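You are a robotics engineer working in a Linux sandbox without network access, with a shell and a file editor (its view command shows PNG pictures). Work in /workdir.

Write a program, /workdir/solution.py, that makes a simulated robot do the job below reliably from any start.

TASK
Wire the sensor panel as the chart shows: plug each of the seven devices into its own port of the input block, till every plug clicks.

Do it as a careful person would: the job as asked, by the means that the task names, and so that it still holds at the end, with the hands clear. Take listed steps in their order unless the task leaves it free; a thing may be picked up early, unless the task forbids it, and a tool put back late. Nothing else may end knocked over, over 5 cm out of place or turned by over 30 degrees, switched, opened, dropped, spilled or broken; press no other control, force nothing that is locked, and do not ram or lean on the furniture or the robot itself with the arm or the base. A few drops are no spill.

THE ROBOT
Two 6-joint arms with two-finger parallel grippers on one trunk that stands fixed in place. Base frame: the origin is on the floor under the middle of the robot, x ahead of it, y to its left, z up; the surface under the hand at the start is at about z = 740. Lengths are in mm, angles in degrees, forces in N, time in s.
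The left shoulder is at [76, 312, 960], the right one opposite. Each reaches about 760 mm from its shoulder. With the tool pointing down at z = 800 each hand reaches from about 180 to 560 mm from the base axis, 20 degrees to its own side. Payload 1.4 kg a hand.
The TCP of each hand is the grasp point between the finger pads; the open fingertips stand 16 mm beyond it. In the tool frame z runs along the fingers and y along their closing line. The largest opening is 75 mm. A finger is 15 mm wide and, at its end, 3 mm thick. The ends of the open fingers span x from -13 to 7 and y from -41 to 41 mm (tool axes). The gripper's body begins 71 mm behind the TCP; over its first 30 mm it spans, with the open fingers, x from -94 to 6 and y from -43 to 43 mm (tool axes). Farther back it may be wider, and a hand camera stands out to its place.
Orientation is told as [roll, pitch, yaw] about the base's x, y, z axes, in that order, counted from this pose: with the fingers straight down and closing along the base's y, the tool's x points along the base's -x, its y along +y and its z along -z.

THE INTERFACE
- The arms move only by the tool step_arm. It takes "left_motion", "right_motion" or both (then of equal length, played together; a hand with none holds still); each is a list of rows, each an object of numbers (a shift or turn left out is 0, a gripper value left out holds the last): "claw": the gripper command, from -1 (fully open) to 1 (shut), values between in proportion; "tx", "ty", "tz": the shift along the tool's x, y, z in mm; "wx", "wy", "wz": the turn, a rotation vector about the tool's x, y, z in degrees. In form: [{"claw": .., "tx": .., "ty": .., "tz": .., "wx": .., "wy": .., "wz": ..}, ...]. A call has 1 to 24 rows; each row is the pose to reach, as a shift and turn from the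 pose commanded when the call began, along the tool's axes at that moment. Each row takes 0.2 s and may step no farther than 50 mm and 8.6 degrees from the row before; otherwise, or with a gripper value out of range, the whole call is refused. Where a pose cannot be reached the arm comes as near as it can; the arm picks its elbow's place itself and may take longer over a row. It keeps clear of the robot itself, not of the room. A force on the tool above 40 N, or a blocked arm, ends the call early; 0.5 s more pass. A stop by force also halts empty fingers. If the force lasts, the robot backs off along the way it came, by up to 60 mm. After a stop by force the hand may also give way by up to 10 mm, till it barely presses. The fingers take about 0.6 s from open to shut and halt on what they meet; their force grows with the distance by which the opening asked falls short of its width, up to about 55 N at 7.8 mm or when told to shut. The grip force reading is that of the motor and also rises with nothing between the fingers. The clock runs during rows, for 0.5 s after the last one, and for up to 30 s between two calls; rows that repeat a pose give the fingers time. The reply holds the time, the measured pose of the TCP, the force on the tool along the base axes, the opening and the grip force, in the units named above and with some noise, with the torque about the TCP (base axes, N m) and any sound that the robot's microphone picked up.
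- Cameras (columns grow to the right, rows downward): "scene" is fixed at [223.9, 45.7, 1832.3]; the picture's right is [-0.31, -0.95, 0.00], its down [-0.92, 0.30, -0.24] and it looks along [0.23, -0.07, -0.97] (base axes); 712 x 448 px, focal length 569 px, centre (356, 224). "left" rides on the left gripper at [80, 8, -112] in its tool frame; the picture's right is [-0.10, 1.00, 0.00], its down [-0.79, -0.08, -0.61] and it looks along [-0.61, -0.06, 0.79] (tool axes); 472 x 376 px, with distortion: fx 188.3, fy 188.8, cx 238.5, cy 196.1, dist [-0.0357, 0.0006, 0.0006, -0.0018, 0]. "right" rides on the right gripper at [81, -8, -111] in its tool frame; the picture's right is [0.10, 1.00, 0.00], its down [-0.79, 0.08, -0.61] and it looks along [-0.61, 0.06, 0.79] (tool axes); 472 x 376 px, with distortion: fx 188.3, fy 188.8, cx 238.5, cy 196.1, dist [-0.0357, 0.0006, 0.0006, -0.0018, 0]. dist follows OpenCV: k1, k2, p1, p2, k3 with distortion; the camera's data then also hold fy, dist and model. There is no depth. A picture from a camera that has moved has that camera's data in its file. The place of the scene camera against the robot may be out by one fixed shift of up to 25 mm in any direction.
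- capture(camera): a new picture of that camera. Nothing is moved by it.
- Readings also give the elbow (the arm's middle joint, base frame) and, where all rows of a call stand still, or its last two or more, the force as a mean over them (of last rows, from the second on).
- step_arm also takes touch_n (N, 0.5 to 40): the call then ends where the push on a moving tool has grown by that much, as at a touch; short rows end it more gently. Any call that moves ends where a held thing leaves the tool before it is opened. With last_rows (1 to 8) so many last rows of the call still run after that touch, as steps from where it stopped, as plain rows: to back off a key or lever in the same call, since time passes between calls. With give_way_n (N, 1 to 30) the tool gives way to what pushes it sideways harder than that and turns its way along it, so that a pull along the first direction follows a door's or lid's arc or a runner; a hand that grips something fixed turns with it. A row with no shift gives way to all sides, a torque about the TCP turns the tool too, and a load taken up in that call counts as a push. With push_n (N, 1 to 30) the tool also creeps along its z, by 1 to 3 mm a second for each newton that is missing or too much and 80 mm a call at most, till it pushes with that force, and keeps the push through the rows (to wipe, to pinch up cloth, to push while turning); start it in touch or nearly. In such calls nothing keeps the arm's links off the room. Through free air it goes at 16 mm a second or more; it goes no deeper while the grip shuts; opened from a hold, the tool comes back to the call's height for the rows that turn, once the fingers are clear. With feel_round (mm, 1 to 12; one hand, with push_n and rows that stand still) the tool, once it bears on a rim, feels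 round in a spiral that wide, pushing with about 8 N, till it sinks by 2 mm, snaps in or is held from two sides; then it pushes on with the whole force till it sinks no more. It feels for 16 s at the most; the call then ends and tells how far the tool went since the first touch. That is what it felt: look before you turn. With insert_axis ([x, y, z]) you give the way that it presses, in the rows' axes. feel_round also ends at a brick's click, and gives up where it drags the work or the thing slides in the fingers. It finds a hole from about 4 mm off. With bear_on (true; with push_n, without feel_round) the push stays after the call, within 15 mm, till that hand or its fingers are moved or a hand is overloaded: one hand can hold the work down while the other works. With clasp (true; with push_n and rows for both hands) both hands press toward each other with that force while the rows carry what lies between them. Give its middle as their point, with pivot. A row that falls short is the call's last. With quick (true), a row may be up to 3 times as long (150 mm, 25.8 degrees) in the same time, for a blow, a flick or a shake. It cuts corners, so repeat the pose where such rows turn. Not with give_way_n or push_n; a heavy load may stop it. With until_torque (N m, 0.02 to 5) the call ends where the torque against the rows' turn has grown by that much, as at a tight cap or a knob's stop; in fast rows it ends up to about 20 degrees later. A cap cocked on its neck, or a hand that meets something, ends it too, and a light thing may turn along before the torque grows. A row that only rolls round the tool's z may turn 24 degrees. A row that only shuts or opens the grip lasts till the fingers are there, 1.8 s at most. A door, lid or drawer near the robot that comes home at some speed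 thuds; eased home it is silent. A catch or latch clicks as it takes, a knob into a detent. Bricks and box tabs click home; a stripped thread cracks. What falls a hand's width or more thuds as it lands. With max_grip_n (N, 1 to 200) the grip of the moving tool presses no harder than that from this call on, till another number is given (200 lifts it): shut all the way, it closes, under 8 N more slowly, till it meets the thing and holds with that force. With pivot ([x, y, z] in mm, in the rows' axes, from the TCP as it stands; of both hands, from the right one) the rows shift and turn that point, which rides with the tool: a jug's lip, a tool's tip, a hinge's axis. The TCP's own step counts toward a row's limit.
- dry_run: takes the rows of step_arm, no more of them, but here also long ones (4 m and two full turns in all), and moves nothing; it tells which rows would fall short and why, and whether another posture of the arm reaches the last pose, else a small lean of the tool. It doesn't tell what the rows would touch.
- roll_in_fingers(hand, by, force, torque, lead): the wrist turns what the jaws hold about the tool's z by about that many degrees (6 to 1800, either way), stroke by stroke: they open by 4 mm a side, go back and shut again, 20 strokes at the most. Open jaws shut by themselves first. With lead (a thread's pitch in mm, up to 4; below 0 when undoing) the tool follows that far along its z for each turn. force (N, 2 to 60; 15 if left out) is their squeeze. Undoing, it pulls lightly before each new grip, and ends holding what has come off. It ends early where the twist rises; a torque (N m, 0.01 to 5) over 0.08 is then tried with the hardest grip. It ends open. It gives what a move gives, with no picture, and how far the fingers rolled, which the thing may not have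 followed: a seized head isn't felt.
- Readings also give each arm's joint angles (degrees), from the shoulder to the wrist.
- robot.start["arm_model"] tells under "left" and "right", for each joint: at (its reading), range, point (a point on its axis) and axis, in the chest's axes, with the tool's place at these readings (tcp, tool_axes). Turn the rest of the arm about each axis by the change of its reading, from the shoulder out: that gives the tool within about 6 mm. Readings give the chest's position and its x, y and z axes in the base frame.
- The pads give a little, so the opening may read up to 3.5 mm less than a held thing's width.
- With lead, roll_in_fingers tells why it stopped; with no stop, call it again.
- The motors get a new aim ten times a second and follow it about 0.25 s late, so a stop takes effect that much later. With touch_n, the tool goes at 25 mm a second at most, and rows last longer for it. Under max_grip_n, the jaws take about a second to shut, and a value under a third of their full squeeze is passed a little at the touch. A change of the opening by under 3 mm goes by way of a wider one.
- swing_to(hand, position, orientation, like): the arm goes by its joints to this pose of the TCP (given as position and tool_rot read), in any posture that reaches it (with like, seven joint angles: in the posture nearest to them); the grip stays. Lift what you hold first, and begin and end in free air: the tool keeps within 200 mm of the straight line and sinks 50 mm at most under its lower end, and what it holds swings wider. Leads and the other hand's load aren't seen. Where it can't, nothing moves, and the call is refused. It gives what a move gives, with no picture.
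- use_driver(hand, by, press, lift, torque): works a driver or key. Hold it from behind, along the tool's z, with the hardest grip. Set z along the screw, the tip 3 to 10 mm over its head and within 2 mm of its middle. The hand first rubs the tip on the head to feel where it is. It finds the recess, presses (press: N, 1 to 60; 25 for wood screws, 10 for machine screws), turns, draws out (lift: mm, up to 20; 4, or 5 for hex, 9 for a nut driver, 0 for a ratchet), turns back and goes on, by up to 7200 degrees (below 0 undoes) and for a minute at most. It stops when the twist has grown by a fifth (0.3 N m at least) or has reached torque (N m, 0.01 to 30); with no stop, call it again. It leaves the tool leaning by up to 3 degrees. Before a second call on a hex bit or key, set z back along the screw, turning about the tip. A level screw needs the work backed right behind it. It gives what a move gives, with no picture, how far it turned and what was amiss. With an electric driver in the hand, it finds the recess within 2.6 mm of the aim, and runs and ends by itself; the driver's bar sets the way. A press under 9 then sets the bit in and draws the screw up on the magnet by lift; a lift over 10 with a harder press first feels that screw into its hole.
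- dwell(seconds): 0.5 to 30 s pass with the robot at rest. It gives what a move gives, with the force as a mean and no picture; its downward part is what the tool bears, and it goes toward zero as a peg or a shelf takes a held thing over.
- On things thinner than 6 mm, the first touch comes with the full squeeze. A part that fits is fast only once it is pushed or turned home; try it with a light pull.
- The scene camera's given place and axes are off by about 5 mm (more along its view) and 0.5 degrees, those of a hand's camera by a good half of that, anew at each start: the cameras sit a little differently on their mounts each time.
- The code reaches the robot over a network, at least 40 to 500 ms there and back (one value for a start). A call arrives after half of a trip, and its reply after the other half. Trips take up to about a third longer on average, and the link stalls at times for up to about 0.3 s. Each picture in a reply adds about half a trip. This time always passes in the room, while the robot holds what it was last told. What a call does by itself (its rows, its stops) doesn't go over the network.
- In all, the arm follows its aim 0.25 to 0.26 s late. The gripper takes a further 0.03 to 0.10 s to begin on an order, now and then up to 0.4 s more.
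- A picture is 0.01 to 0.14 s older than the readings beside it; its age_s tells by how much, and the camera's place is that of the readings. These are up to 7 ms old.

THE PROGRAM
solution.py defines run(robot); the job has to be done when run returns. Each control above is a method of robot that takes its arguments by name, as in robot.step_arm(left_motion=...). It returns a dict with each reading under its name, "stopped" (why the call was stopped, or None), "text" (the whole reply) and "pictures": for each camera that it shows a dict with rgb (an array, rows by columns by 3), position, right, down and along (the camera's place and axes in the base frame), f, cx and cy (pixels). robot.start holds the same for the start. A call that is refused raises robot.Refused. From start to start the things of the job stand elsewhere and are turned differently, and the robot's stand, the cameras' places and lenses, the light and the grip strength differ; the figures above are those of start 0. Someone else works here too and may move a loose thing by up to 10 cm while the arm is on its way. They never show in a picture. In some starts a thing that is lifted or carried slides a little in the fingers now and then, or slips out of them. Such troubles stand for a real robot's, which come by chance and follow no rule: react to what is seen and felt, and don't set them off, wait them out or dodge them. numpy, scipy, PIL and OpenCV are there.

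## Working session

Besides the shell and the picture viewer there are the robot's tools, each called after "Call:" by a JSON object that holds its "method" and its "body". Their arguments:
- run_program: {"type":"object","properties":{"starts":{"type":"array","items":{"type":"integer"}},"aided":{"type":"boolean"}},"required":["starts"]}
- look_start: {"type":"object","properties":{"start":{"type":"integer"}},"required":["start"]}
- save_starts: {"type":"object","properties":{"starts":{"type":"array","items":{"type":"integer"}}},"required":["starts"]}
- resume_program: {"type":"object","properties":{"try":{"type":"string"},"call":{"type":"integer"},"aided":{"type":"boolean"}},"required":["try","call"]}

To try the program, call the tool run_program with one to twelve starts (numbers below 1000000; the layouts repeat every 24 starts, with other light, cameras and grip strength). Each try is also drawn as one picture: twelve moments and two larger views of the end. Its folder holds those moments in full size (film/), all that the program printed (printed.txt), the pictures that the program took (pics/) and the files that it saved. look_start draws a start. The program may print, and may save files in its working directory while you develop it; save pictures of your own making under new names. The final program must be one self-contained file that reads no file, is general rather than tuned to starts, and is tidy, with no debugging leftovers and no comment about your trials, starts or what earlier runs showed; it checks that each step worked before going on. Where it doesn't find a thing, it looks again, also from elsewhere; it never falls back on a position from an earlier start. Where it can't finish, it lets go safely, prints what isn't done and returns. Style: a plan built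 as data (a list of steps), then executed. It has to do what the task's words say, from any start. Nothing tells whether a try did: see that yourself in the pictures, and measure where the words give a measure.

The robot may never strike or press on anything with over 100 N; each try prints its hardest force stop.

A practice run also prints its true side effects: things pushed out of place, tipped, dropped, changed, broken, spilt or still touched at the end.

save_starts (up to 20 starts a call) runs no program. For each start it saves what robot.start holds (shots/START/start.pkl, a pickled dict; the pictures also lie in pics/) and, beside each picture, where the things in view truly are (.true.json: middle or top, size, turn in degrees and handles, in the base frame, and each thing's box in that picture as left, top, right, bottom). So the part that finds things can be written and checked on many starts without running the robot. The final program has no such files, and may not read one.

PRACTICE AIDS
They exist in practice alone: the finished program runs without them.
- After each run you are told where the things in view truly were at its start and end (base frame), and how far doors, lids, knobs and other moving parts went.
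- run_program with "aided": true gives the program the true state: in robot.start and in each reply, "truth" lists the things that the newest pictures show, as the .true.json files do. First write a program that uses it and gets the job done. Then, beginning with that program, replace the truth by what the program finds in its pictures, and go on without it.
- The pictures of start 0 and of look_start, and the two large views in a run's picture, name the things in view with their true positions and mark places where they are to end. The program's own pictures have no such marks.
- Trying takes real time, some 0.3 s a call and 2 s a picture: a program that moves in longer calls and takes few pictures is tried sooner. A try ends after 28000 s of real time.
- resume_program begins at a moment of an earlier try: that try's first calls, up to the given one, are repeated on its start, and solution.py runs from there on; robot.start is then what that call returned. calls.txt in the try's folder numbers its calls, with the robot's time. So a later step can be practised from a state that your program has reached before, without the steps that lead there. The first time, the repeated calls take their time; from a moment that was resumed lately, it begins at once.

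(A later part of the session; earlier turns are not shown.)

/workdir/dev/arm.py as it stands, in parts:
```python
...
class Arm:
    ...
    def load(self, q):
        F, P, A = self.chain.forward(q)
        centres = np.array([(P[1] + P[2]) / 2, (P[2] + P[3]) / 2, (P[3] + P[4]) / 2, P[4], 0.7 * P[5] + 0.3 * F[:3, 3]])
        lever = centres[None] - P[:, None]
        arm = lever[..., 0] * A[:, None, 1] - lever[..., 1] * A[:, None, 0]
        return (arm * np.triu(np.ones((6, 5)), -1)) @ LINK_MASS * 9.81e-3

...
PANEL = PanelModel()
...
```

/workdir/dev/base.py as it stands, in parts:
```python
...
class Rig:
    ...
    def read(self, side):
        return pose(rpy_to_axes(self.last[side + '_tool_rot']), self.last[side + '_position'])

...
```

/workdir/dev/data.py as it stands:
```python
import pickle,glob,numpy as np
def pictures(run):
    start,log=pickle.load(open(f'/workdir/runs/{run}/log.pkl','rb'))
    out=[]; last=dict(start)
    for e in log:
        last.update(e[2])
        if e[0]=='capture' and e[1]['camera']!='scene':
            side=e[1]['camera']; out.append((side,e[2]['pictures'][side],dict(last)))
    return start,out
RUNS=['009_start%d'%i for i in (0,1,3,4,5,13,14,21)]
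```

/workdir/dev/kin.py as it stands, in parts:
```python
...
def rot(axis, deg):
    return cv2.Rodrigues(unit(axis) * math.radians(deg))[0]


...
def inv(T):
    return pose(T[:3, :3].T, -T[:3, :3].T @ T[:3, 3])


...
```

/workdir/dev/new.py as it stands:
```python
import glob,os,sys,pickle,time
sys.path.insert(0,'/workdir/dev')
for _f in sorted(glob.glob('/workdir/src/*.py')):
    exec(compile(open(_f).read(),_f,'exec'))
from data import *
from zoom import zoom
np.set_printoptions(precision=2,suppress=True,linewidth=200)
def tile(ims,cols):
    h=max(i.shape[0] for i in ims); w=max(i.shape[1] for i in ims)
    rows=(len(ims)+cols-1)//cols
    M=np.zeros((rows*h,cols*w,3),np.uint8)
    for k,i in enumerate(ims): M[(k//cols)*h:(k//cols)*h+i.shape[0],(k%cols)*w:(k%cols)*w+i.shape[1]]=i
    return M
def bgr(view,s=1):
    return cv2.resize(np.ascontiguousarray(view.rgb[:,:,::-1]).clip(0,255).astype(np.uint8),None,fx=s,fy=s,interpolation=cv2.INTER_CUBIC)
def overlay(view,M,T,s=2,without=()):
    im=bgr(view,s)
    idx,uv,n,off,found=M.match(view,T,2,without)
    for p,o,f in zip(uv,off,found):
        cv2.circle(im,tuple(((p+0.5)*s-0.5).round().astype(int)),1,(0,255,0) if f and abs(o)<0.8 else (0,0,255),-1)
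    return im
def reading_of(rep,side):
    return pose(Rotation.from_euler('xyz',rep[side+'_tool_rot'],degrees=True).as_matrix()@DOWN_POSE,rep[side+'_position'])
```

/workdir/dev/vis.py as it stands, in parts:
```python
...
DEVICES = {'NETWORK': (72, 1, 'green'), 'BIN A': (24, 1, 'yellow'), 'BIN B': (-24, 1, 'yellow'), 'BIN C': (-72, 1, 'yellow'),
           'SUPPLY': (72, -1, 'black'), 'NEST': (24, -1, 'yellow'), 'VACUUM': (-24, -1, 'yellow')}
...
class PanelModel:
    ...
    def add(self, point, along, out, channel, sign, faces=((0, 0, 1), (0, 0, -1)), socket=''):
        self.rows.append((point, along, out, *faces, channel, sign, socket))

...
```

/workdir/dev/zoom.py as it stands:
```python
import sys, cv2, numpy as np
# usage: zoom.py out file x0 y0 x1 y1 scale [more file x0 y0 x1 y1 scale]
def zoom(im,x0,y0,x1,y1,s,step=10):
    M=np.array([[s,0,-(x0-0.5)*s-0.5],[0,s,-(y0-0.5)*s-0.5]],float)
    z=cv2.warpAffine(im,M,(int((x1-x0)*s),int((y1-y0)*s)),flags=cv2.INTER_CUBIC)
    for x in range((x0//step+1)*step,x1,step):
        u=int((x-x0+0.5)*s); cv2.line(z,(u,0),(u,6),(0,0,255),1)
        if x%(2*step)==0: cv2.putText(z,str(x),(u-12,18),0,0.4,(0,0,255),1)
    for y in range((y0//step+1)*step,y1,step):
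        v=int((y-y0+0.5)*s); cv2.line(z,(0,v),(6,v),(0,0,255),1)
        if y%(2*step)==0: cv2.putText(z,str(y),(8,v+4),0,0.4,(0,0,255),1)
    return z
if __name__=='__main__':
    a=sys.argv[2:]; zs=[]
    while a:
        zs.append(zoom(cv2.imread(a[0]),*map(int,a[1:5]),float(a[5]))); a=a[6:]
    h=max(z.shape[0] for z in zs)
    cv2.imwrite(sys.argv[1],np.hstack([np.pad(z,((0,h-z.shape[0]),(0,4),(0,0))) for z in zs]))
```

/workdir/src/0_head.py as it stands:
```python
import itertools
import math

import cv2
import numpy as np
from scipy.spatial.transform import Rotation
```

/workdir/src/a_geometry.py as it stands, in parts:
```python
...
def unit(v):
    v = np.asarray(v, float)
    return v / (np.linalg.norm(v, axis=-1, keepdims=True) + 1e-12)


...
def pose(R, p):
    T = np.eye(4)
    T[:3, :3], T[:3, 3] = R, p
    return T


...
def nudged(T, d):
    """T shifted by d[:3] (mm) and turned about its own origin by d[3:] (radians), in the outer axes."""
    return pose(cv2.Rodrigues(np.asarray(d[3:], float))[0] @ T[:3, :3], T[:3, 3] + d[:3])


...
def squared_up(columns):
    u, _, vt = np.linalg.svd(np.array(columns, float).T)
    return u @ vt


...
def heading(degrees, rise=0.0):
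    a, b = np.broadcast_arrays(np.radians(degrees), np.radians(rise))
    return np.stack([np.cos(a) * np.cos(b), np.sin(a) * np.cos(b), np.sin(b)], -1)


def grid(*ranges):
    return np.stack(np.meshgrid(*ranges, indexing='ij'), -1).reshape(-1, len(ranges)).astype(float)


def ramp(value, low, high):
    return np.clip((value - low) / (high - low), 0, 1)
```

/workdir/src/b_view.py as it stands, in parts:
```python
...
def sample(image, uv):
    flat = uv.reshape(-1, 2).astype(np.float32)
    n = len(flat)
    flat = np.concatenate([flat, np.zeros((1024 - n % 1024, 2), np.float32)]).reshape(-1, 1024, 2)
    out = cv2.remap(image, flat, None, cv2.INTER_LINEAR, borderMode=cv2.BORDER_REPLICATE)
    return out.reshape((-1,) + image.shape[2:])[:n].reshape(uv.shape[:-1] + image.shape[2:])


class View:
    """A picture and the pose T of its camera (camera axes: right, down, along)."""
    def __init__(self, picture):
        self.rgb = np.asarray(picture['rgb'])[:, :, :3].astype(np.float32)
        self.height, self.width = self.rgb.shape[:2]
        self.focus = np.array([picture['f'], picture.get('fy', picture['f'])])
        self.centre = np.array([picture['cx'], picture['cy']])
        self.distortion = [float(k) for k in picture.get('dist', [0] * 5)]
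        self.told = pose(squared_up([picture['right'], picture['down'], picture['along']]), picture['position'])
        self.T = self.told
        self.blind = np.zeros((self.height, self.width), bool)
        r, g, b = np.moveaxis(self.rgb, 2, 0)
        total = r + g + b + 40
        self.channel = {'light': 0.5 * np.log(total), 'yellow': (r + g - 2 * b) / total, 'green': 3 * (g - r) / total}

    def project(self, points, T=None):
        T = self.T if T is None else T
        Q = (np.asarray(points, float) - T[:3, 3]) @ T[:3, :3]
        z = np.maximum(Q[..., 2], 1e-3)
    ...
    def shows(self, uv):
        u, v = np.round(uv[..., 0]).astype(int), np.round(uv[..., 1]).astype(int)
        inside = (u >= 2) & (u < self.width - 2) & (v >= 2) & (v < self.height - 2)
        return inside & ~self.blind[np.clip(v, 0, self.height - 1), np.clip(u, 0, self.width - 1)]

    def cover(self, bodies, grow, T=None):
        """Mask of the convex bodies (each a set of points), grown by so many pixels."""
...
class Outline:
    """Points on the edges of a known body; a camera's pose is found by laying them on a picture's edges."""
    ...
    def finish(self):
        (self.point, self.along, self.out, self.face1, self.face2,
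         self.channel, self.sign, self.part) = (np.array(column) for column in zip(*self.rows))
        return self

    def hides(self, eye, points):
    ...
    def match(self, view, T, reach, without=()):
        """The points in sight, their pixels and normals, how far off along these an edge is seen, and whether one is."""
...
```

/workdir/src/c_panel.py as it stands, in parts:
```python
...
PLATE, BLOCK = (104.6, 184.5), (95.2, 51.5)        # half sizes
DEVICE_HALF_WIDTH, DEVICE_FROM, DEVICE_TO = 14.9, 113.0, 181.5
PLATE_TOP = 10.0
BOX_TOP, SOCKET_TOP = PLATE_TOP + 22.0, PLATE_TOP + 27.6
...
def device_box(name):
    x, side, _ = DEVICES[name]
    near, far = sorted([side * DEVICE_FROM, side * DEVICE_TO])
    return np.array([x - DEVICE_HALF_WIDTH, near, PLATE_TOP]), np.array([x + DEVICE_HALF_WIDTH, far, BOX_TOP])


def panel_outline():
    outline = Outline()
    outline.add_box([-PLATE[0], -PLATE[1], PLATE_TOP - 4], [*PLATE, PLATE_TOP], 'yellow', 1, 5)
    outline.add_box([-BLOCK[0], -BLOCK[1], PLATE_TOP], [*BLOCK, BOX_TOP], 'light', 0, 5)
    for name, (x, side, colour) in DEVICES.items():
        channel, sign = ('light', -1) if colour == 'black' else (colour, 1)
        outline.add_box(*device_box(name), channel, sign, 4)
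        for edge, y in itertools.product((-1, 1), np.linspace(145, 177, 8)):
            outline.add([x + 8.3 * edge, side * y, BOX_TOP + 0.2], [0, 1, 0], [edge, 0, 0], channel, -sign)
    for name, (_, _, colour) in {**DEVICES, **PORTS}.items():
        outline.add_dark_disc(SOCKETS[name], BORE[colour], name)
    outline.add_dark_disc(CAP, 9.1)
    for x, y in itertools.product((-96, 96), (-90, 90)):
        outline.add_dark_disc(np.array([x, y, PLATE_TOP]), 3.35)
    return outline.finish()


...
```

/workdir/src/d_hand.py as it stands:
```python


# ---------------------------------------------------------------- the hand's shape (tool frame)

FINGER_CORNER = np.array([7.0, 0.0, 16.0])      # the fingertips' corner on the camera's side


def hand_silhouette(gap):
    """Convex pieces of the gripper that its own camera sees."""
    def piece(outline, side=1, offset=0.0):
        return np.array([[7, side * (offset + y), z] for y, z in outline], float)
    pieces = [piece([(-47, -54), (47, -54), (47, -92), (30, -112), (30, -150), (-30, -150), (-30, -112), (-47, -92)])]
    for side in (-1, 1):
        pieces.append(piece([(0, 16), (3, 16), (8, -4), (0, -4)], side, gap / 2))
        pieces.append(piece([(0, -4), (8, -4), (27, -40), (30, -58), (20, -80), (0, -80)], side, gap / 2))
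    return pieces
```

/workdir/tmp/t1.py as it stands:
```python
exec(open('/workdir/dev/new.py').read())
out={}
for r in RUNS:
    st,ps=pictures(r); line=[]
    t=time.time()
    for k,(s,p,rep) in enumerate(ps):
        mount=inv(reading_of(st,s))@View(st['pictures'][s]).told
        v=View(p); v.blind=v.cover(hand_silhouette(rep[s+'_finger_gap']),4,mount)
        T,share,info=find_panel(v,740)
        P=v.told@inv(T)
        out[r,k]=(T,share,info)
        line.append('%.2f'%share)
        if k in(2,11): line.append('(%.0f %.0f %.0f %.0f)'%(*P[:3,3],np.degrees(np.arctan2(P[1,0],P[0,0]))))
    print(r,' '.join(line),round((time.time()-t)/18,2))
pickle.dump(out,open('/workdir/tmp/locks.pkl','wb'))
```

View /workdir/tmp/c.png

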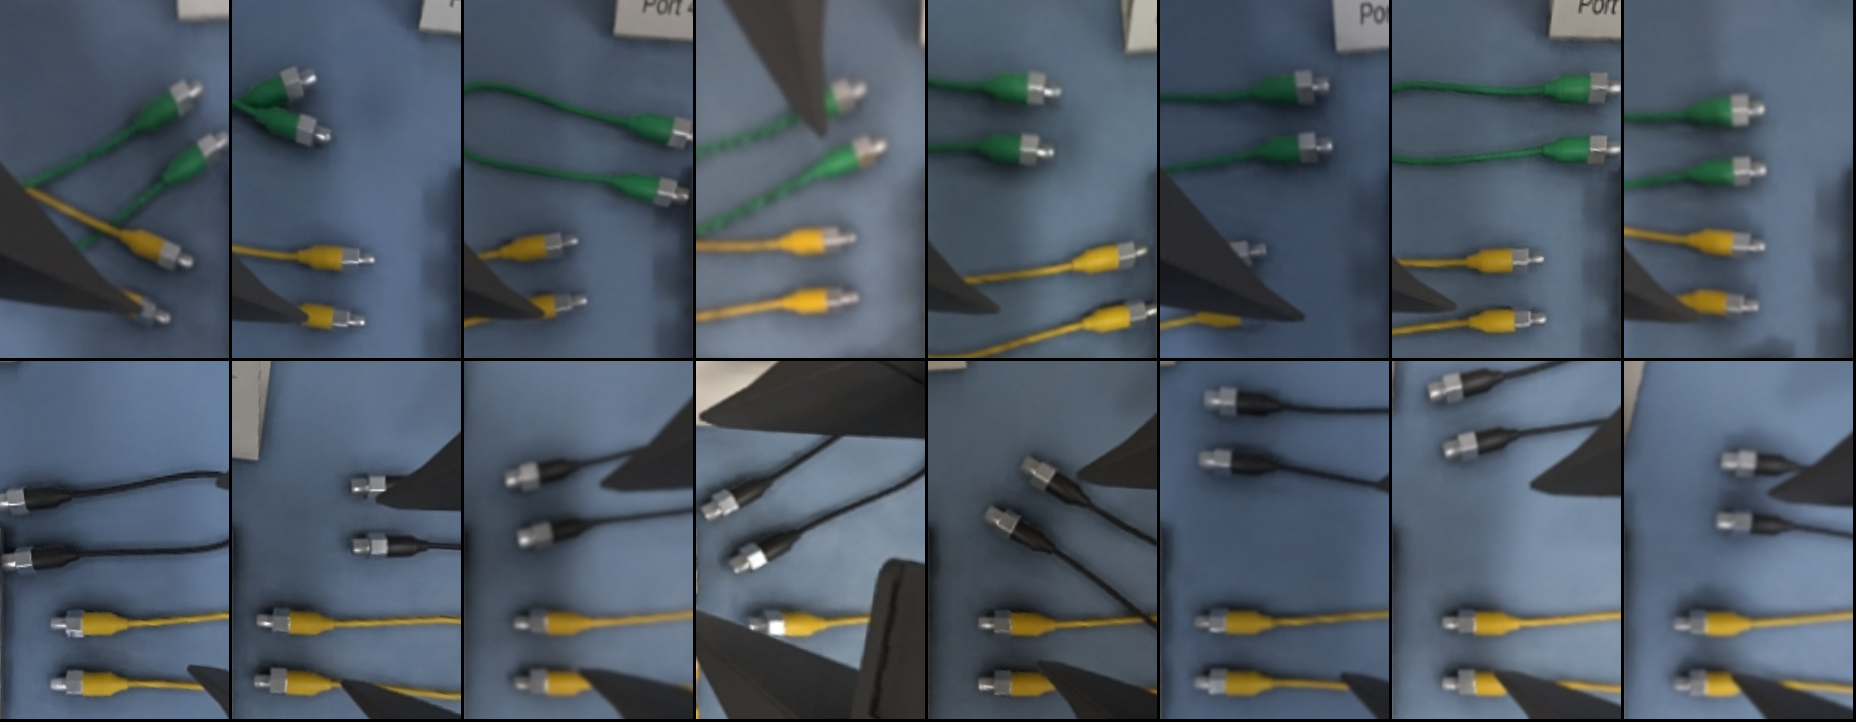

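```bash
cd /workdir; python - <<'E'
s=open('src/d_hand.py').read()
s=s.replace("[(-47, -54), (47, -54), (47, -92), (30, -112), (30, -150), (-30, -150), (-30, -112), (-47, -92)]","[(-37, -63), (37, -63), (38, -90), (20, -101), (20, -112), (-20, -112), (-20, -101), (-38, -90)]")
s=s.replace("(27, -40), (30, -58), (20, -80), (0, -80)]","(21, -42), (25, -62), (10, -80), (0, -80)]")
open('src/d_hand.py','w').write(s)
E
cat > src/e_plugs.py <<'E'


# ---------------------------------------------------------------- plugs and cables

PLUG_LENGTH, BODY_FROM, BODY_TO, BODY_RADIUS, REST_HEIGHT = 53.0, 21.0, 39.0, 7.6, 8.0
CABLE_RADIUS, CABLE_LENGTH = 2.3, 270.0


def plug_radius(back):
    """Radius of a plug so far behind its tip: nose, nut, coloured body, taper, cable."""
    return np.interp(back, [0, 10.9, 11, 20.9, BODY_FROM, BODY_TO, PLUG_LENGTH], [5, 5, 9, 9, BODY_RADIUS, BODY_RADIUS, CABLE_RADIUS + 0.5])


def plug_probes():
    """Places on and beside a plug (back from the tip, sideways), and whether they should have its colour."""
    probes = []
    for back in np.arange(24, 52, 3.0):
        radius = plug_radius(back)
        probes += [(back, side * (radius - 1.5), 1) for side in (-1, 1)] + [(back, side * (radius + 1.5), -1) for side in (-1, 1)]
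    for side in (-4.5, -1.5, 1.5, 4.5):
        probes += [(BODY_FROM + step, side, 1) for step in (1.5, 3.5)] + [(BODY_FROM - step, side, -1) for step in (1.5, 3.5)]
    probes += [(back, 0, 1) for back in (30, 38, 46, 55)] + [(back, side * 12, -1) for back in (28, 42) for side in (-1, 1)]
    return np.array(probes).T


PROBE_BACK, PROBE_SIDE, PROBE_SIGN = plug_probes()
PROBE_RISE = np.sqrt(np.maximum(plug_radius(np.maximum(PROBE_BACK, BODY_FROM)) ** 2 - PROBE_SIDE ** 2, 0)) * (PROBE_BACK < BODY_FROM + 4)


@dataclass
class Plug:
    colour: str
    tip: np.ndarray
    axis: np.ndarray        # the way the nose points
    score: float = 0.0

    def at(self, back):
        return self.tip - np.multiply.outer(back, self.axis)


def tint(view, colour):
    """Per pixel: 0.5 where it has this colour, -0.5 where it has not; and whether the pixel can tell."""
    if colour not in view.tints:
        r, g, b = np.moveaxis(view.rgb, 2, 0)
        if colour == 'yellow':
            level = ramp(view.channel['yellow'], 0.05, 0.5)
        elif colour == 'green':
            level = ramp((g - np.maximum(r, 0.8 * b)) / (r + g + b + 40), 0.02, 0.18)
        else:
            level = 1 - ramp(np.log((view.rgb.max(2) + 1) / view.table_level), math.log(0.33), math.log(0.8))
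        alike = [grid(*zip(*device_box(name))) for name in DEVICES if DEVICES[name][2] == colour]
        known = ~view.blind & ~(view.cover(alike, 1) & (level > 0.2))
        known[[0, -1]] = known[:, [0, -1]] = False
        view.tints[colour] = np.dstack([(level - 0.5) * known, known]).astype(np.float32)
    return view.tints[colour]


def probe_plugs(view, colour, tips, axes):
    """How well each probe of each supposed plug agrees with the picture, and whether it is in sight."""
    toward = view.T[:3, 3] - (tips - 30 * axes)
    side = unit(np.cross(axes, toward))
    points = (tips[:, None] - PROBE_BACK[:, None] * axes[:, None] + PROBE_SIDE[:, None] * side[:, None]
              + PROBE_RISE[:, None] * np.cross(side, axes)[:, None])
    seen = sample(tint(view, colour), view.project(points))
    clear = ~PANEL.hides(view.T[:3, 3], tips - 30 * axes)[:, None]
    return 2 * seen[..., 0] * PROBE_SIGN * clear, seen[..., 1] * clear


def plug_scores(views, colour, tips, axes):
    """Agreement with the pictures, up to 1; what few pictures show counts for less."""
    agreement, count = np.zeros(len(tips)), np.zeros(len(tips))
    for view in views:
        agrees, known = probe_plugs(view, colour, tips, axes)
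        agreement, count = agreement + agrees.sum(1), count + known.sum(1)
    return agreement / (count + 0.3 * len(PROBE_SIGN))


def climb(score, start, spread, rounds=9, count=160):
    """Cross-entropy search for the highest score near `start`."""
    random = np.random.default_rng(0)
    mean, covariance = np.array(start, float), np.diag(np.square(spread))
    for _ in range(rounds):
        trials = random.multivariate_normal(mean, covariance, count)
        best = trials[np.argsort(score(trials))[-count // 8:]]
        covariance = 0.25 * covariance + 0.75 * (best - mean).T @ (best - mean) / len(best)
        mean = best.mean(0)
    return mean


def fit_plug(views, plug, shift=3.0, turn=8.0):
    """The plug's pose refined against the pictures. It can't lie in the table, and mostly lies on it."""
    def unpack(trials):
        axes = heading(trials[:, 3], trials[:, 4])
        return trials[:, :3] + 30 * axes, axes

    def score(trials):
        tips, axes = unpack(trials)
        lowest = np.min([tips[:, 2] - back * axes[:, 2] - radius for back, radius in ((2, 4), (12, 8), (36, 7.6))], 0)
        return plug_scores(views, plug.colour, tips, axes) - TABLE_PULL * np.minimum(np.abs(lowest), 4 - np.minimum(lowest, 0))

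    start = [*plug.at(30), math.degrees(math.atan2(plug.axis[1], plug.axis[0])), math.degrees(math.asin(plug.axis[2]))]
    tips, axes = unpack(climb(score, start, [shift] * 3 + [turn] * 2)[None])
    return Plug(plug.colour, tips[0], axes[0], plug_scores(views, plug.colour, tips, axes)[0])


TABLE_PULL = 0.005


def find_plugs(views, colour, low, high):
    """The loose plugs of one colour between these corners of the table."""
    seeds = grid(np.arange(low[0], high[0], 3.5), np.arange(low[1], high[1], 3.5), np.arange(REST_HEIGHT, 50, 5.5))
    cross = np.array([[0, 0, 0], [4.5, 0, 0], [-4.5, 0, 0], [0, 4.5, 0], [0, -4.5, 0]])
    for offsets, needed in ((cross[:1], 0.1), (cross, 0.15)):
        seen = sum(sample(tint(view, colour), view.project(seeds[:, None] + offsets)).mean(1) for view in views)
        level = seen[:, 0] / (seen[:, 1] + 0.5)
        seeds, level = seeds[level > needed], level[level > needed]
    seeds = seeds[np.argsort(-level)]
    axes = heading(*grid(np.arange(0, 360, 15), [0, -22]).T)
    guesses = []
    while len(seeds) and len(guesses) < 150:
        scores = plug_scores(views, colour, seeds[0] + 32 * axes, axes)
        guesses.append(Plug(colour, seeds[0] + 32 * axes[scores.argmax()], axes[scores.argmax()], scores.max()))
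        seeds = seeds[np.linalg.norm(seeds - seeds[0], axis=1) > 6]
    plugs = []

    def is_new(plug):
        return all(np.linalg.norm(other.at(np.arange(20, 50, 4)) - plug.at(32), axis=1).min() > 11 for other in plugs)

    for guess in sorted(guesses, key=lambda plug: -plug.score)[:40]:
        if guess.score > 0.2 and is_new(guess):
            plug = fit_plug(views, guess)
            if plug.score > 0.3 and is_new(plug):
                plugs.append(plug)
    return plugs
E
sed -i 's/^import math$/import math\nfrom dataclasses import dataclass, field/' src/0_head.py
python - <<'E'
s=open('/workdir/src/b_view.py').read()
s=s.rstrip('\n')+'\n'
s=s.replace("""'green': 3 * (g - r) / total}
""","""'green': 3 * (g - r) / total}
        table = b[self.channel['yellow'] < -0.09]
        self.table_level = float(np.median(table)) if len(table) > 3000 else None
        self.tints = {}
""")
open('/workdir/src/b_view.py','w').write(s)
E
cat > tmp/t5.py <<'E'
exec(open('/workdir/dev/new.py').read())
import json
out=pickle.load(open('/workdir/tmp/locks.pkl','rb'))
def views_of(r,ks):
    st,ps=pictures(r); vs=[]
    for k in ks:
        s,p,rep=ps[k]
        if out[r,k][1]<0.6: continue
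        mount=inv(reading_of(st,s))@View(st['pictures'][s]).told
        v=View(p); v.blind=v.cover(hand_silhouette(rep[s+'_finger_gap']),4,mount); v.T=out[r,k][0]; vs.append(v)
    return vs
if __name__=='__main__':
  TABLE_PULL=0
  res={}
  for r in RUNS:
    t=time.time(); L=views_of(r,range(0,8)); R=views_of(r,range(9,17))
    found=find_plugs(L,'yellow',(-260,0),(190,420))+find_plugs(L,'green',(-260,0),(260,420))+find_plugs(R,'yellow',(-260,-420),(190,0))+find_plugs(R,'black',(-260,-420),(260,0))
    res[r]=found
    truth=[(th['name'],th['centre'],th['yaw']) for th in json.load(open(f'/workdir/shots/{r[9:]}/pics/000_scene.true.json'))['things'] if 'plug' in th['name']]
    print(r,round(time.time()-t,1),len(L),len(R),' '.join('%s%.2f/%.1f/%.0f'%(p.colour[0],p.score,p.at(30)[2],np.degrees(p.axis[2])) for p in found))
  pickle.dump({r:[(p.colour,p.tip,p.axis,p.score) for p in f] for r,f in res.items()},open('/workdir/tmp/plugs.pkl','wb'))
E
python tmp/t5.py
```

```text
009_start0 12.9 8 8 y0.80/10.0/4 y0.69/9.0/4 y0.76/9.7/6 y0.80/9.9/4 y0.64/9.2/6 y0.63/9.1/4 g0.56/8.6/4 g0.58/9.0/3 y0.72/9.4/4 y0.87/9.4/1 y0.83/10.0/2 y0.66/9.3/3 b0.54/34.8/-1 b0.48/39.1/11 b0.55/9.0/5 b0.54/9.0/6
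009_start1 11.3 8 8 y0.80/9.2/3 y0.83/8.9/5 y0.77/9.2/4 y0.76/8.8/4 y0.73/8.7/6 y0.64/8.6/6 g0.46/7.0/3 g0.47/9.9/-9 y0.79/9.8/4 y0.73/10.4/4 y0.82/10.4/6 y0.82/10.4/5 y0.59/44.9/16 b0.70/10.0/5 b0.54/31.7/-3 b0.74/9.1/1 b0.46/39.6/10
009_start3 10.4 8 8 y0.78/9.2/4 y0.73/8.9/4 y0.70/8.8/3 y0.76/9.3/5 y0.77/9.0/4 y0.65/8.6/5 g0.62/9.2/5 g0.60/9.6/6 y0.71/8.4/4 y0.75/9.1/4 y0.67/9.9/7 y0.67/10.3/7 y0.44/45.4/24 b0.54/32.8/-7 b0.50/43.6/28 b0.51/9.6/12 b0.48/9.4/10
009_start4 8.5 3 8 y0.69/8.7/1 y0.71/8.2/-1 y0.66/7.4/-2 y0.71/7.7/3 y0.76/8.4/4 y0.77/7.6/1 g0.58/10.0/3 g0.45/11.1/10 g0.45/62.1/17 g0.43/63.6/18 y0.80/10.9/3 y0.78/10.9/4 y0.78/11.1/5 y0.79/10.1/4 b0.61/9.7/7 b0.53/42.2/-40 b0.62/9.9/7 b0.46/45.1/4 b0.47/52.9/-25
009_start5 10.4 8 8 y0.83/9.2/3 y0.81/9.1/1 y0.76/9.7/4 y0.74/9.1/3 y0.79/9.2/4 y0.76/8.6/2 g0.60/9.3/4 g0.57/9.6/6 y0.85/10.0/4 y0.77/10.1/3 y0.83/9.8/4 y0.75/9.9/2 b0.49/34.5/3 b0.55/40.7/22 b0.64/10.6/5 b0.63/10.4/2
009_start13 8.9 8 8 y0.81/9.6/7 y0.82/9.7/7 y0.66/9.3/8 y0.67/9.1/3 y0.75/10.3/4 y0.67/9.3/7 g0.53/10.2/10 g0.57/9.6/8 y0.73/9.9/6 y0.67/11.0/6 y0.71/10.1/4 y0.54/11.1/7 b0.51/41.2/13 b0.50/10.7/6 b0.45/10.4/5
009_start14 9.2 7 8 y0.84/9.6/2 y0.79/9.1/3 y0.82/9.7/2 y0.69/9.0/3 y0.80/9.9/1 y0.78/10.4/2 g0.67/10.3/3 g0.70/10.0/5 y0.75/10.4/4 y0.75/10.6/5 y0.79/10.1/5 y0.77/10.0/6 b0.54/33.1/0 b0.54/42.2/22 b0.60/13.1/6 b0.63/12.2/7
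009_start21 10.0 8 8 y0.79/8.2/2 y0.67/7.9/3 y0.72/8.2/4 y0.67/8.3/5 y0.59/8.3/7 y0.75/8.5/2 g0.56/8.2/6 g0.54/8.5/6 y0.70/10.8/6 y0.74/10.2/5 y0.72/9.9/5 y0.65/11.4/6 b0.61/33.7/1 b0.54/41.9/26 b0.54/13.0/12 b0.53/13.1/9 b0.40/35.4/-1
```

```bash
cd /workdir; cat > tmp/t6.py <<'E'
__name__='x'
exec(open('/workdir/tmp/t5.py').read())
res=pickle.load(open('/workdir/tmp/plugs.pkl','rb'))
acc={}
bs=np.arange(-8,68,0.25); ls=np.arange(-14,14.1,0.25)
for r in RUNS:
    L=views_of(r,range(0,8)); R=views_of(r,range(9,17))
    for c,tip,axis,sc in res[r]:
        mid=tip-30*axis
        if mid[2]>14: continue
        a=unit([axis[0],axis[1],0]); 
        for v in (L if mid[1]>0 else R):
            to=v.T[:3,3]-mid; d=np.linalg.norm(to)
            if d>290 or abs(unit(to)@a)>0.2: continue
            side=unit(np.cross(a,to)); kind='top' if unit(to)[2]>0.93 else 'side'
            if side[2]>0: side=-side
            P=mid+(30-bs)[None,:,None]*a+ls[:,None,None]*side
            uv=v.project(P)
            if not v.shows(uv).all(): continue
            acc.setdefault((c,kind),[]).append(np.dstack([sample(v.rgb,uv)*120/v.table_level,np.repeat((sample(tint(v,c),uv)[...,:1]+0.5)*255,3,2)]))
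ims=[]
for k in sorted(acc):
    m=np.mean(acc[k],0); print(k,len(acc[k]))
    im=np.hstack([m[...,2::-1],m[...,3:]]).clip(0,255).astype(np.uint8)
    im=cv2.resize(im,None,fx=1.5,fy=1.5)
    for o in (0,len(bs)):
        for b in np.arange(0,54,1.0):
            for sg in(-1,1): cv2.circle(im,(int((o+(b+8)*4)*1.5),int((14+sg*plug_radius(b))*4*1.5)),1,(0,0,255),-1)
    ims.append(im)
    t=m[...,3]/255
    print(' half widths',[(b,round(float((t[:,int((b+8)*4)]>0.5).sum()/8),1)) for b in range(18,66,3)], 'front',bs[np.argmax(t[56]>0.5)])
cv2.imwrite('/workdir/tmp/c.png',tile(ims,2))
E
python tmp/t6.py
```

```text
('black', 'side') 2
 half widths [(18, 0.0), (21, 2.8), (24, 7.4), (27, 7.8), (30, 7.8), (33, 7.6), (36, 7.5), (39, 7.4), (42, 6.2), (45, 5.0), (48, 4.1), (51, 3.0), (54, 2.5), (57, 2.0), (60, 1.8), (63, 0.0)] front 23.25
('black', 'top') 4
 half widths [(18, 1.5), (21, 10.6), (24, 10.4), (27, 10.2), (30, 10.1), (33, 9.9), (36, 9.4), (39, 8.6), (42, 7.4), (45, 6.2), (48, 5.4), (51, 4.0), (54, 2.9), (57, 2.6), (60, 2.4), (63, 2.4)] front 20.25
('green', 'side') 2
 half widths [(18, 0.0), (21, 1.5), (24, 7.5), (27, 7.6), (30, 7.5), (33, 7.6), (36, 7.5), (39, 7.4), (42, 6.2), (45, 5.0), (48, 4.2), (51, 3.5), (54, 2.4), (57, 2.1), (60, 2.1), (63, 2.1)] front 21.5
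('green', 'top') 6
 half widths [(18, 0.0), (21, 6.1), (24, 7.6), (27, 7.6), (30, 7.6), (33, 7.6), (36, 7.5), (39, 7.4), (42, 6.5), (45, 5.1), (48, 4.4), (51, 3.5), (54, 2.4), (57, 2.1), (60, 2.1), (63, 2.1)] front 20.5
('yellow', 'side') 39
 half widths [(18, 0.0), (21, 0.0), (24, 7.5), (27, 7.8), (30, 7.6), (33, 7.6), (36, 7.6), (39, 7.4), (42, 6.5), (45, 5.2), (48, 4.4), (51, 3.5), (54, 2.5), (57, 2.2), (60, 2.1), (63, 2.1)] front 21.25
('yellow', 'top') 62
 half widths [(18, 0.0), (21, 5.5), (24, 7.8), (27, 7.8), (30, 7.8), (33, 7.8), (36, 7.6), (39, 7.4), (42, 6.5), (45, 5.2), (48, 4.4), (51, 3.5), (54, 2.5), (57, 2.2), (60, 2.1), (63, 2.1)] front 20.5
```

View /workdir/tmp/c.png

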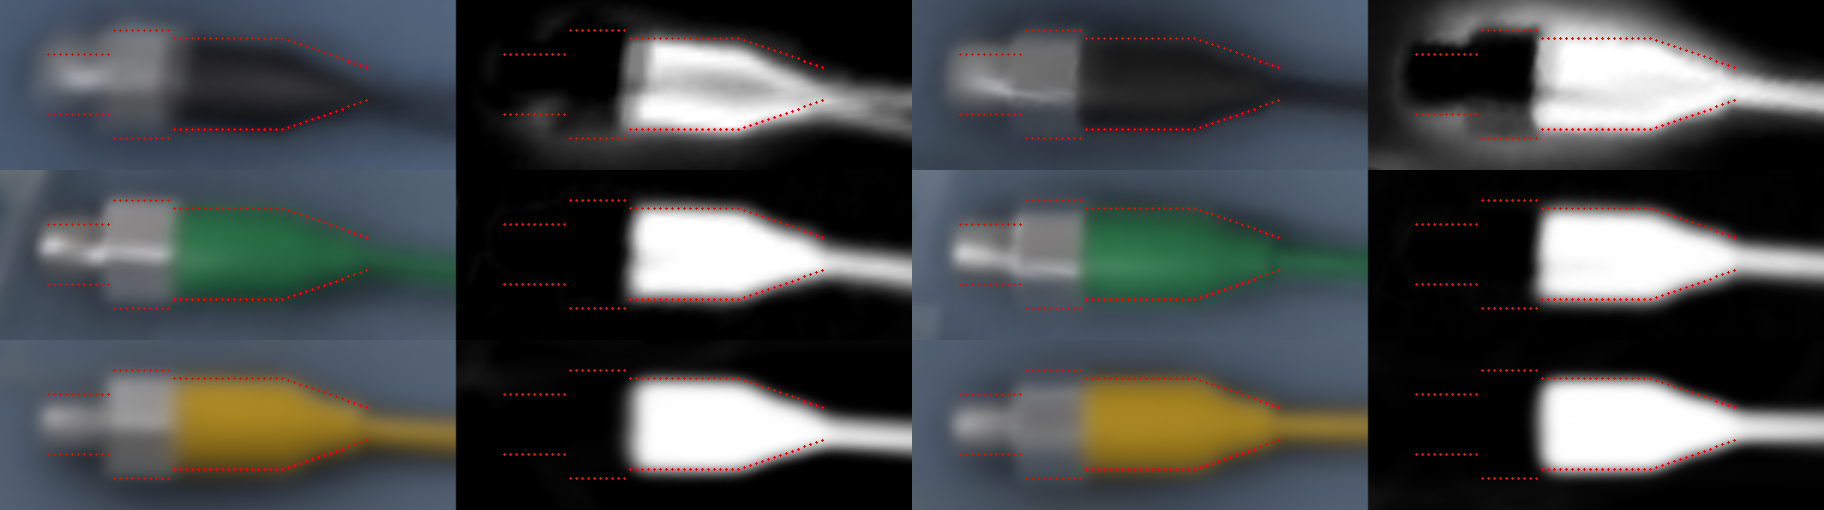

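```bash
cd /workdir; python - <<'E'
s=open('src/c_panel.py').read()
s=s.replace("PLATE_TOP = 10.0","PLATE_TOP = 8.3").replace("[-PLATE[0], -PLATE[1], PLATE_TOP - 4]","[-PLATE[0], -PLATE[1], 0]")
open('src/c_panel.py','w').write(s)
s=open('src/e_plugs.py').read()
s=s.replace("= 53.0, 21.0, 39.0, 7.6, 8.0","= 54.0, 22.0, 40.0, 7.6, 8.0").replace("[0, 10.9, 11, 20.9, BODY_FROM,","[0, 10.9, 11, BODY_FROM - 0.1, BODY_FROM,").replace("np.arange(24, 52, 3.0)","np.arange(25, 53, 3.0)")
s=s.replace("level = 1 - ramp(np.log((view.rgb.max(2) + 1) / view.table_level), math.log(0.33), math.log(0.8))","level = 1 - ramp((view.rgb.max(2) + 1.5 * np.maximum(b - r, 0)) / view.table_level, 0.4, 0.8)")
open('src/e_plugs.py','w').write(s)
E
python tmp/t1.py | cut -c1-150
cat > tmp/t7.py <<'E'
exec(open('/workdir/dev/new.py').read())
ys=np.arange(-14,22,0.1); zs=np.arange(24,-30,-0.1)
rows=[]
for side,k in (('left',5),('right',14)):
  for sg in (-1,1):
    acc=[]
    for r in RUNS:
        st,ps=pictures(r); s,p,rep=ps[k]
        mount=inv(reading_of(st,s))@View(st['pictures'][s]).told
        v=View(p); g=rep[s+'_finger_gap']
        P=grid([7],zs,sg*(g/2+ys))[:,[0,2,1]].reshape(len(zs),len(ys),3)
        im=sample(v.rgb,v.project(P,mount))[:,:,::-1]*170/v.table_level
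        acc.append(im.clip(0,255).astype(np.uint8))
    for im in acc[:3]:
        im=im.copy()
        for y,z in [(0,16),(3,16),(8,-4),(0,-4),(0,0),(0,-20),(14,-20)]: cv2.circle(im,(int((y+14)*10),int((24-z)*10)),3,(0,0,255),-1)
        rows.append(cv2.resize(im,None,fx=0.45,fy=0.45))
cv2.imwrite('/workdir/tmp/c.png',tile(rows,12))
E
python tmp/t7.py
```

```text
009_start0 0.82 0.78 0.80 (472 46 733 1) 0.79 0.91 0.86 0.72 0.70 0.71 0.86 0.89 0.81 (470 34 731 -1) 0.69 0.79 0.83 0.61 0.74 0.77 0.47
009_start1 0.84 0.83 0.85 (475 -26 748 -2) 0.81 0.84 0.84 0.77 0.81 0.75 0.87 0.86 0.84 (469 0 750 2) 0.79 0.85 0.81 0.80 0.66 0.77 0.4
009_start3 0.81 0.80 0.84 (478 -27 739 -2) 0.81 0.84 0.85 0.67 0.84 0.71 0.72 0.70 0.69 (480 -11 740 -3) 0.74 0.72 0.81 0.73 0.64 0.60 0.6
009_start4 0.77 0.80 0.77 (426 -111 745 0) 0.09 0.12 0.16 0.12 0.14 0.37 0.93 0.88 0.86 (433 -115 744 2) 0.87 0.92 0.89 0.78 0.82 0.77 0.62
009_start5 0.79 0.80 0.80 (467 -5 735 0) 0.80 0.87 0.93 0.78 0.73 0.53 0.88 0.82 0.80 (471 -23 732 2) 0.81 0.82 0.85 0.74 0.73 0.33 0.43
009_start13 0.86 0.86 0.82 (473 29 740 1) 0.81 0.94 0.88 0.84 0.81 0.75 0.74 0.81 0.76 (482 42 745 0) 0.76 0.85 0.84 0.68 0.69 0.65 0.59
009_start14 0.85 0.84 0.82 (474 -15 735 -3) 0.84 0.84 0.84 0.78 0.83 0.76 0.81 0.82 0.80 (467 -12 742 1) 0.76 0.86 0.85 0.85 0.68 0.66 0.54
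009_start21 0.78 0.71 0.74 (473 -28 745 -2) 0.76 0.80 0.87 0.70 0.75 0.57 0.77 0.74 0.72 (478 -12 739 3) 0.73 0.83 0.88 0.73 0.61 0.62 0.57
```

View /workdir/tmp/c.png

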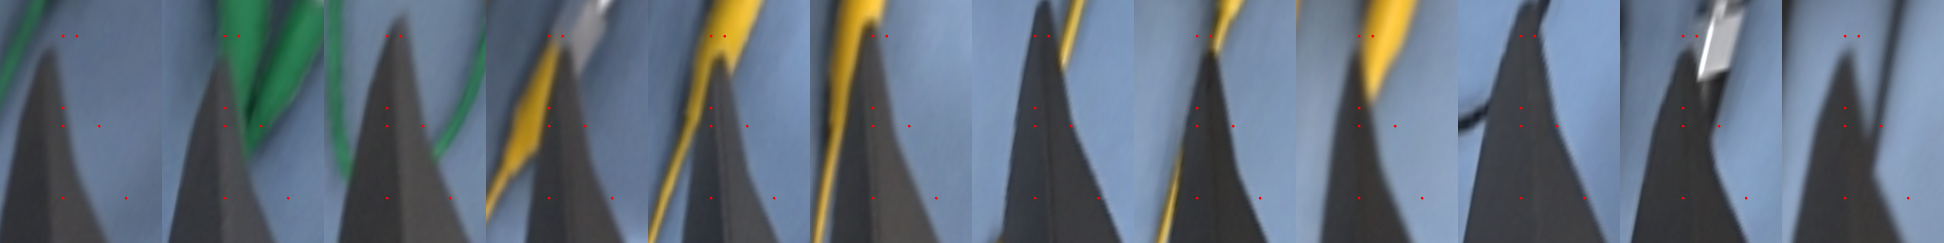

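```bash
cd /workdir; cat > tmp/t8.py <<'E'
exec(open('/workdir/dev/new.py').read())
from scipy.optimize import least_squares
ZO=np.array([13,0,-12,-25,-40.]); ZI=np.array([13,3,-8,-20,-32.])
def model(p,gap):
    o=Outline(); yo,xi,zt,xo=p[:5],p[5:10],p[10],p[11]
    for s in(-1,1):
        for z in np.arange(-39,13,2.):
            f=lambda z: np.array([np.interp(z,[-40,13],[xo,7]),s*(gap/2+np.interp(z,ZO[::-1],yo[::-1])),z])
            o.add(f(z),unit(f(z+.3)-f(z-.3)),[0,s,0],'light',-1,([1,0,0],[-1,0,0]))
        for z in np.arange(-31,13,2.):
            f=lambda z: np.array([np.interp(z,ZI[::-1],xi[::-1]),s*gap/2,z])
            o.add(f(z),unit(f(z+.3)-f(z-.3)),[0,-s,0],'light',-1,([1,0,0],[-1,0,0]))
        for y in (0.3,0.8,1.3):
            o.add([7,s*(gap/2+y),zt],[0,1,0],[0,0,1],'light',-1,([1,0,0],[-1,0,0]))
    return o.finish()
cams=[]
for r in RUNS:
    st,ps=pictures(r)
    for side in('left','right'):
        mount=inv(reading_of(st,side))@View(st['pictures'][side]).told
        cams.append((mount,[(View(p),rep[s+'_finger_gap']) for s,p,rep in ps if s==side and rep[s+'_finger_gap']>30]))
p=np.array([3,5,7,12,19, -6,-15,-28,-45,-65,15.5,7.]); D=np.zeros((16,6))
for reach in (7,6,5,4,3,2,2,2):
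    obs=[]
    for c,(mount,vs) in enumerate(cams):
        for v,g in vs:
            o=model(p,g); idx,uv,n,off,found=o.match(v,nudged(mount,D[c]),reach)
            obs.append((c,v,round(g,1),idx[found],n[found],(uv+n*off[:,None])[found]))
    def res(x):
        p,D=x[:12],x[12:].reshape(16,6); out=[(D/([1.7]*3+[0.003]*3)).ravel()*0.8]
        base=model(p,0).point; sg=np.sign(model(p,10).point[:,1]-base[:,1])
        for c,v,g,idx,n,seen in obs:
            P=(base+np.outer(sg,[0,g/2,0]))[idx]
            e=((seen-v.project(P,nudged(cams[c][0],D[c])))*n).sum(1); out.append(e/(1+(e/max(.6,reach/3))**2)**.25)
        return np.concatenate(out)
    s=least_squares(res,np.r_[p,D.ravel()],x_scale=np.r_[np.ones(12),np.tile([1,1,1,.003,.003,.003],16)],max_nfev=3)
    p,D=s.x[:12],s.x[12:].reshape(16,6); print(reach,p,np.median(abs(s.fun)))
print((D*[1,1,1,57.3,57.3,57.3]).T)
E
time python tmp/t8.py
```

```text
7 [  2.97   5.24   7.65  13.05  19.48  -6.02 -15.09 -20.46 -21.96 -34.01  15.17   6.89] 0.29647565984719565
6 [  2.69   5.04   7.12  12.43  18.78  -4.   -13.99 -20.95 -27.44 -35.7   13.87   6.94] 0.1933074987767818
5 [  2.74   5.11   7.28  12.73  19.09  -5.3  -14.49 -21.53 -28.67 -35.99  14.5    6.85] 0.18291147061332508
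4 [  2.76   5.11   7.32  12.81  19.15  -5.23 -14.63 -21.67 -28.73 -36.    14.61   6.82] 0.18115271120865706
3 [  2.76   5.1    7.34  12.85  19.2   -5.23 -14.64 -21.68 -28.77 -36.04  14.6    6.75] 0.1763754048302023
2 [  2.77   5.11   7.36  12.87  19.23  -5.18 -14.6  -21.67 -28.79 -36.01  14.61   6.73] 0.16847346576806677
2 [  2.78   5.11   7.36  12.88  19.23  -5.17 -14.61 -21.68 -28.79 -36.02  14.62   6.73] 0.1700210553888378
2 [  2.77   5.11   7.36  12.88  19.24  -5.16 -14.61 -21.68 -28.79 -36.03  14.61   6.72] 0.1684562057495282
[[ 1.76 -0.85  0.9  -1.82  0.62  2.69  4.2   0.3  -2.55 -1.28  2.    1.3   3.17 -4.99 -0.35  3.66]
 [-2.5   0.31 -2.23  0.93  1.51 -0.8  -2.57  4.06  0.57 -0.01  0.17 -0.3   1.18 -0.44  1.84  2.06]
 [-1.02 -7.28  1.39  3.72 -5.3  -0.81  2.68  1.08  2.97 -2.82 -0.1   2.15 -3.25  3.26  0.57 -2.51]
 [ 0.13 -0.04 -0.53 -0.14 -0.05 -0.03 -0.01 -0.24 -0.12 -0.17  0.08 -0.18  0.02 -0.22 -0.27 -0.04]
 [-0.03 -0.15  0.04  0.16 -0.13 -0.07  0.01  0.23  0.06 -0.18  0.13  0.12  0.03 -0.06  0.04 -0.08]
 [ 0.32 -0.01  0.09  0.07 -0.11  0.02  0.13 -0.14 -0.21  0.06  0.14 -0.07 -0.   -0.19  0.26 -0.02]]
real	1m9.775s
user	1m13.595s
sys	0m1.192s
```

```bash
cd /workdir; cat > src/f_chain.py <<'E'


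# ---------------------------------------------------------------- the arms

class Chain:
    """An arm's kinematics in the base frame."""

    JOINTS = [0, 1, 3, 4, 5, 6]

    def __init__(self, start, side):
        model, chest = start['arm_model'][side], np.array(start['chest position'])
        self.at = np.array(model['at'])[self.JOINTS]
        self.low, self.high = np.array(model['range'])[self.JOINTS].T
        self.point = np.array(model['point'])[self.JOINTS] + chest
        self.axis = unit(model['axis'])[self.JOINTS]
        self.tool = pose(squared_up(model['tool_axes']), model['tcp'] + chest)

    def forward(self, q):
        """The tool's pose, and a point and the direction of each joint's axis."""
        R, p = np.eye(3), np.zeros(3)
        points, axes = [], []
        for axis, point, angle in zip(self.axis, self.point, np.radians(q - self.at)):
            points.append(R @ point + p)
            axes.append(R @ axis)
            turn = cv2.Rodrigues(axis * angle)[0]
            p, R = p + R @ (point - turn @ point), R @ turn
        return pose(R, p) @ self.tool, np.array(points), np.array(axes)

    def solve(self, T, q, margin):
        """Joint angles for T, at least `margin` degrees within their ranges, and by how much they miss it."""
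        low, high = self.low + margin, self.high - margin
        high[2] = min(high[2], self.high[2] - 4 * margin)       # a stretched elbow positions poorly
        q = np.clip(q, low, high)
        for _ in range(25):
            F, points, axes = self.forward(q)
            error = np.r_[T[:3, 3] - F[:3, 3], 200 * cv2.Rodrigues(T[:3, :3] @ F[:3, :3].T)[0].ravel()]
            if np.linalg.norm(error) < 0.1:
                break
            J = np.vstack([np.cross(axes, F[:3, 3] - points).T, 200 * axes.T])
            step = np.degrees(np.linalg.solve(J.T @ J + 30 * np.eye(6), J.T @ error))
            q = np.clip(q + step / max(1, np.abs(step).max() / 25), low, high)
        return q, np.linalg.norm(error)
E
cat > tmp/t9.py <<'E'
exec(open('/workdir/dev/new.py').read())
import json
def grasp(tip,a,beta,rho,skew=0,flip=False):
    a=rot(UP,skew)@a
    c=unit(np.cross(UP,a)); n=rot(a,rho)@np.cross(a,c)
    b=np.radians(beta); z=np.cos(b)*a-np.sin(b)*n; x=(np.sin(b)*a+np.cos(b)*n)*(-1 if flip else 1)
    R=np.array([x,np.cross(z,x),z]).T
    return pose(R,tip-30*a-R@[1,0,12])
st=pickle.load(open('/workdir/shots/0/start.pkl','rb'))
ch={s:Chain(st,s) for s in('left','right')}
c=ch['left']
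for e in (90,120,140,150,160,170,175):
    q=c.at.copy(); q[2]=e; F,P,A=c.forward(q); print(e,np.linalg.norm(P[3]-P[1]).round(),end='; ')
print()
for i in range(24):
    th=json.load(open(f'/workdir/shots/{i}/pics/000_scene.true.json'))['things']
    line=[]
    for col,side in(('green','left'),('black','right')):
        ps=sorted([t for t in th if t['name']==col+' plug'],key=lambda t:t['centre'][0])
        if not ps: continue
        t=ps[0]; a=heading(t['yaw']+90); a=a*(-1 if (a[1]>0)==(side=='left') else 1)
        tip=np.array(t['centre'])+27*a; best=None
        for cost,beta,rho,skew in sorted((abs(r)+abs(s)*.5+(b-60),b,r,s) for b in (60,65) for r in range(-30,31,5) for s in (-20,-10,0,10,20)):
            q,miss=ch[side].solve(grasp(tip,a,beta,rho,skew),ch[side].at,4)
            if miss<1: best=(beta,rho,skew,q.round().astype(int).tolist()); break
        line.append(f"{col} {t['centre'][:2]} {t['yaw']} {best}")
    print(i,' | '.join(line))
E
python tmp/t9.py
```

```text
90 406.0; 120 310.0; 140 234.0; 150 193.0; 160 150.0; 170 107.0; 175 85.0; 
0 green [583.0, 245.0] 35.0 (60, 0, -10, [-8, 61, 75, 34, 61, 109]) | black [557.0, -178.0] 9.0 (60, 0, 0, [-1, 79, 38, 69, 60, 79])
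1 green [605.0, 287.0] 160.0 (60, 10, 20, [-13, 79, 39, 60, 59, 75]) | black [566.0, -310.0] 4.0 (60, -5, 0, [-16, 83, 29, 74, 60, 67])
2 green [577.0, 200.0] 21.0 (60, 0, 0, [-3, 60, 78, 32, 62, 111]) | black [591.0, -266.0] 20.0 (60, -5, -20, [-11, 77, 41, 63, 60, 77])
3 green [562.0, 201.0] -12.0 (60, 0, 10, [-4, 72, 52, 59, 60, 83]) | black [576.0, -265.0] 15.0 (60, -5, -10, [-11, 80, 36, 68, 60, 72])
4 green [535.0, 124.0] 23.0 (60, 0, -10, [6, 56, 85, 28, 62, 112]) | black [513.0, -348.0] 30.0 (60, 0, -20, [-21, 78, 41, 78, 65, 55])
5 green [590.0, 269.0] -4.0 (60, 0, 10, [-11, 79, 38, 66, 60, 84]) | black [576.0, -265.0] -29.0 (60, 0, 0, [-10, 57, 83, 29, 62, 112])
6 green [574.0, 270.0] 20.0 (60, 0, 0, [-11, 63, 72, 41, 60, 100]) | black [604.0, -275.0] -12.0 (60, 0, 0, [-11, 80, 36, 64, 60, 91])
7 green [587.0, 293.0] 13.0 (60, 0, 0, [-14, 74, 49, 58, 60, 89]) | black [592.0, -163.0] -31.0 (60, 0, 20, [1, 72, 52, 49, 61, 103])
8 green [596.0, 303.0] -1.0 (60, 0, 10, [-15, 83, 29, 71, 60, 84]) | black [630.0, -238.0] 27.0 (60, -20, -20, [-8, 80, 39, 51, 56, 73])
9 green [570.0, 254.0] -1.0 (60, 0, 0, [-9, 80, 35, 70, 61, 78]) | black [582.0, -240.0] -25.0 (60, 0, 0, [-7, 60, 78, 32, 62, 110])
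10 green [625.0, 361.0] -21.0 (60, 25, 20, [-21, 81, 37, 51, 53, 65]) | black [558.0, -170.0] 16.0 (60, -5, 0, [0, 81, 33, 70, 60, 72])
11 green [588.0, 269.0] 5.0 (60, 0, 0, [-11, 82, 31, 70, 60, 83]) | black [575.0, -303.0] -10.0 (60, 0, 0, [-15, 74, 48, 61, 60, 84])
12 green [557.0, 210.0] -1.0 (60, 0, 0, [-5, 71, 54, 58, 60, 83]) | black [597.0, -294.0] 36.0 (60, -25, -20, [-15, 81, 37, 58, 52, 53])
13 green [590.0, 287.0] 5.0 (60, 0, 0, [-13, 91, 14, 80, 60, 81]) | black [624.0, -206.0] -3.0 (60, 0, -10, [-4, 79, 39, 57, 60, 101])
14 green [589.0, 199.0] 1.0 (60, 0, 0, [-3, 82, 32, 67, 60, 87]) | black [638.0, -263.0] 16.0 (60, -10, -20, [-10, 91, 14, 69, 59, 83])
15 green [564.0, 257.0] -18.0 (60, 0, 20, [-10, 71, 54, 60, 60, 80]) | black [596.0, -211.0] 8.0 (60, 0, -10, [-5, 82, 31, 68, 60, 87])
16 green [587.0, 311.0] -3.0 (60, 0, 10, [-16, 84, 28, 73, 60, 80]) | black [553.0, -197.0] 7.0 (60, 0, 0, [-3, 76, 45, 65, 61, 78])
17 green [621.0, 345.0] 27.0 (60, 0, 0, [-18, 77, 42, 56, 60, 101]) | black [611.0, -177.0] -13.0 (60, 0, 0, [-1, 74, 49, 51, 61, 104])
18 green [519.0, 139.0] 13.0 (60, 0, 0, [4, 53, 93, 25, 61, 110]) | black [526.0, -340.0] -6.0 (60, 0, 0, [-21, 68, 60, 60, 61, 73])
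19 green [600.0, 265.0] 6.0 (60, 0, 10, [-10, 71, 55, 51, 60, 97]) | black [558.0, -250.0] 6.0 (60, 0, 0, [-9, 81, 33, 74, 61, 73])
20 green [593.0, 128.0] 1.0 (60, 0, 0, [4, 81, 34, 62, 60, 96]) | black [583.0, -328.0] -19.0 (60, 0, 0, [-18, 70, 55, 53, 60, 92])
21 green [574.0, 258.0] 4.0 (60, 0, 0, [-10, 75, 45, 63, 60, 83]) | black [582.0, -293.0] -2.0 (60, -5, 0, [-14, 78, 39, 64, 60, 76])
22 green [569.0, 244.0] 17.0 (60, 0, 0, [-8, 62, 73, 40, 60, 100]) | black [606.0, -291.0] 26.0 (60, -15, -20, [-14, 82, 33, 62, 57, 67])
23 green [602.0, 206.0] -2.0 (60, 0, 10, [-4, 76, 45, 57, 60, 95]) | black [575.0, -345.0] 7.0 (60, -5, -10, [-20, 81, 34, 70, 60, 71])
```

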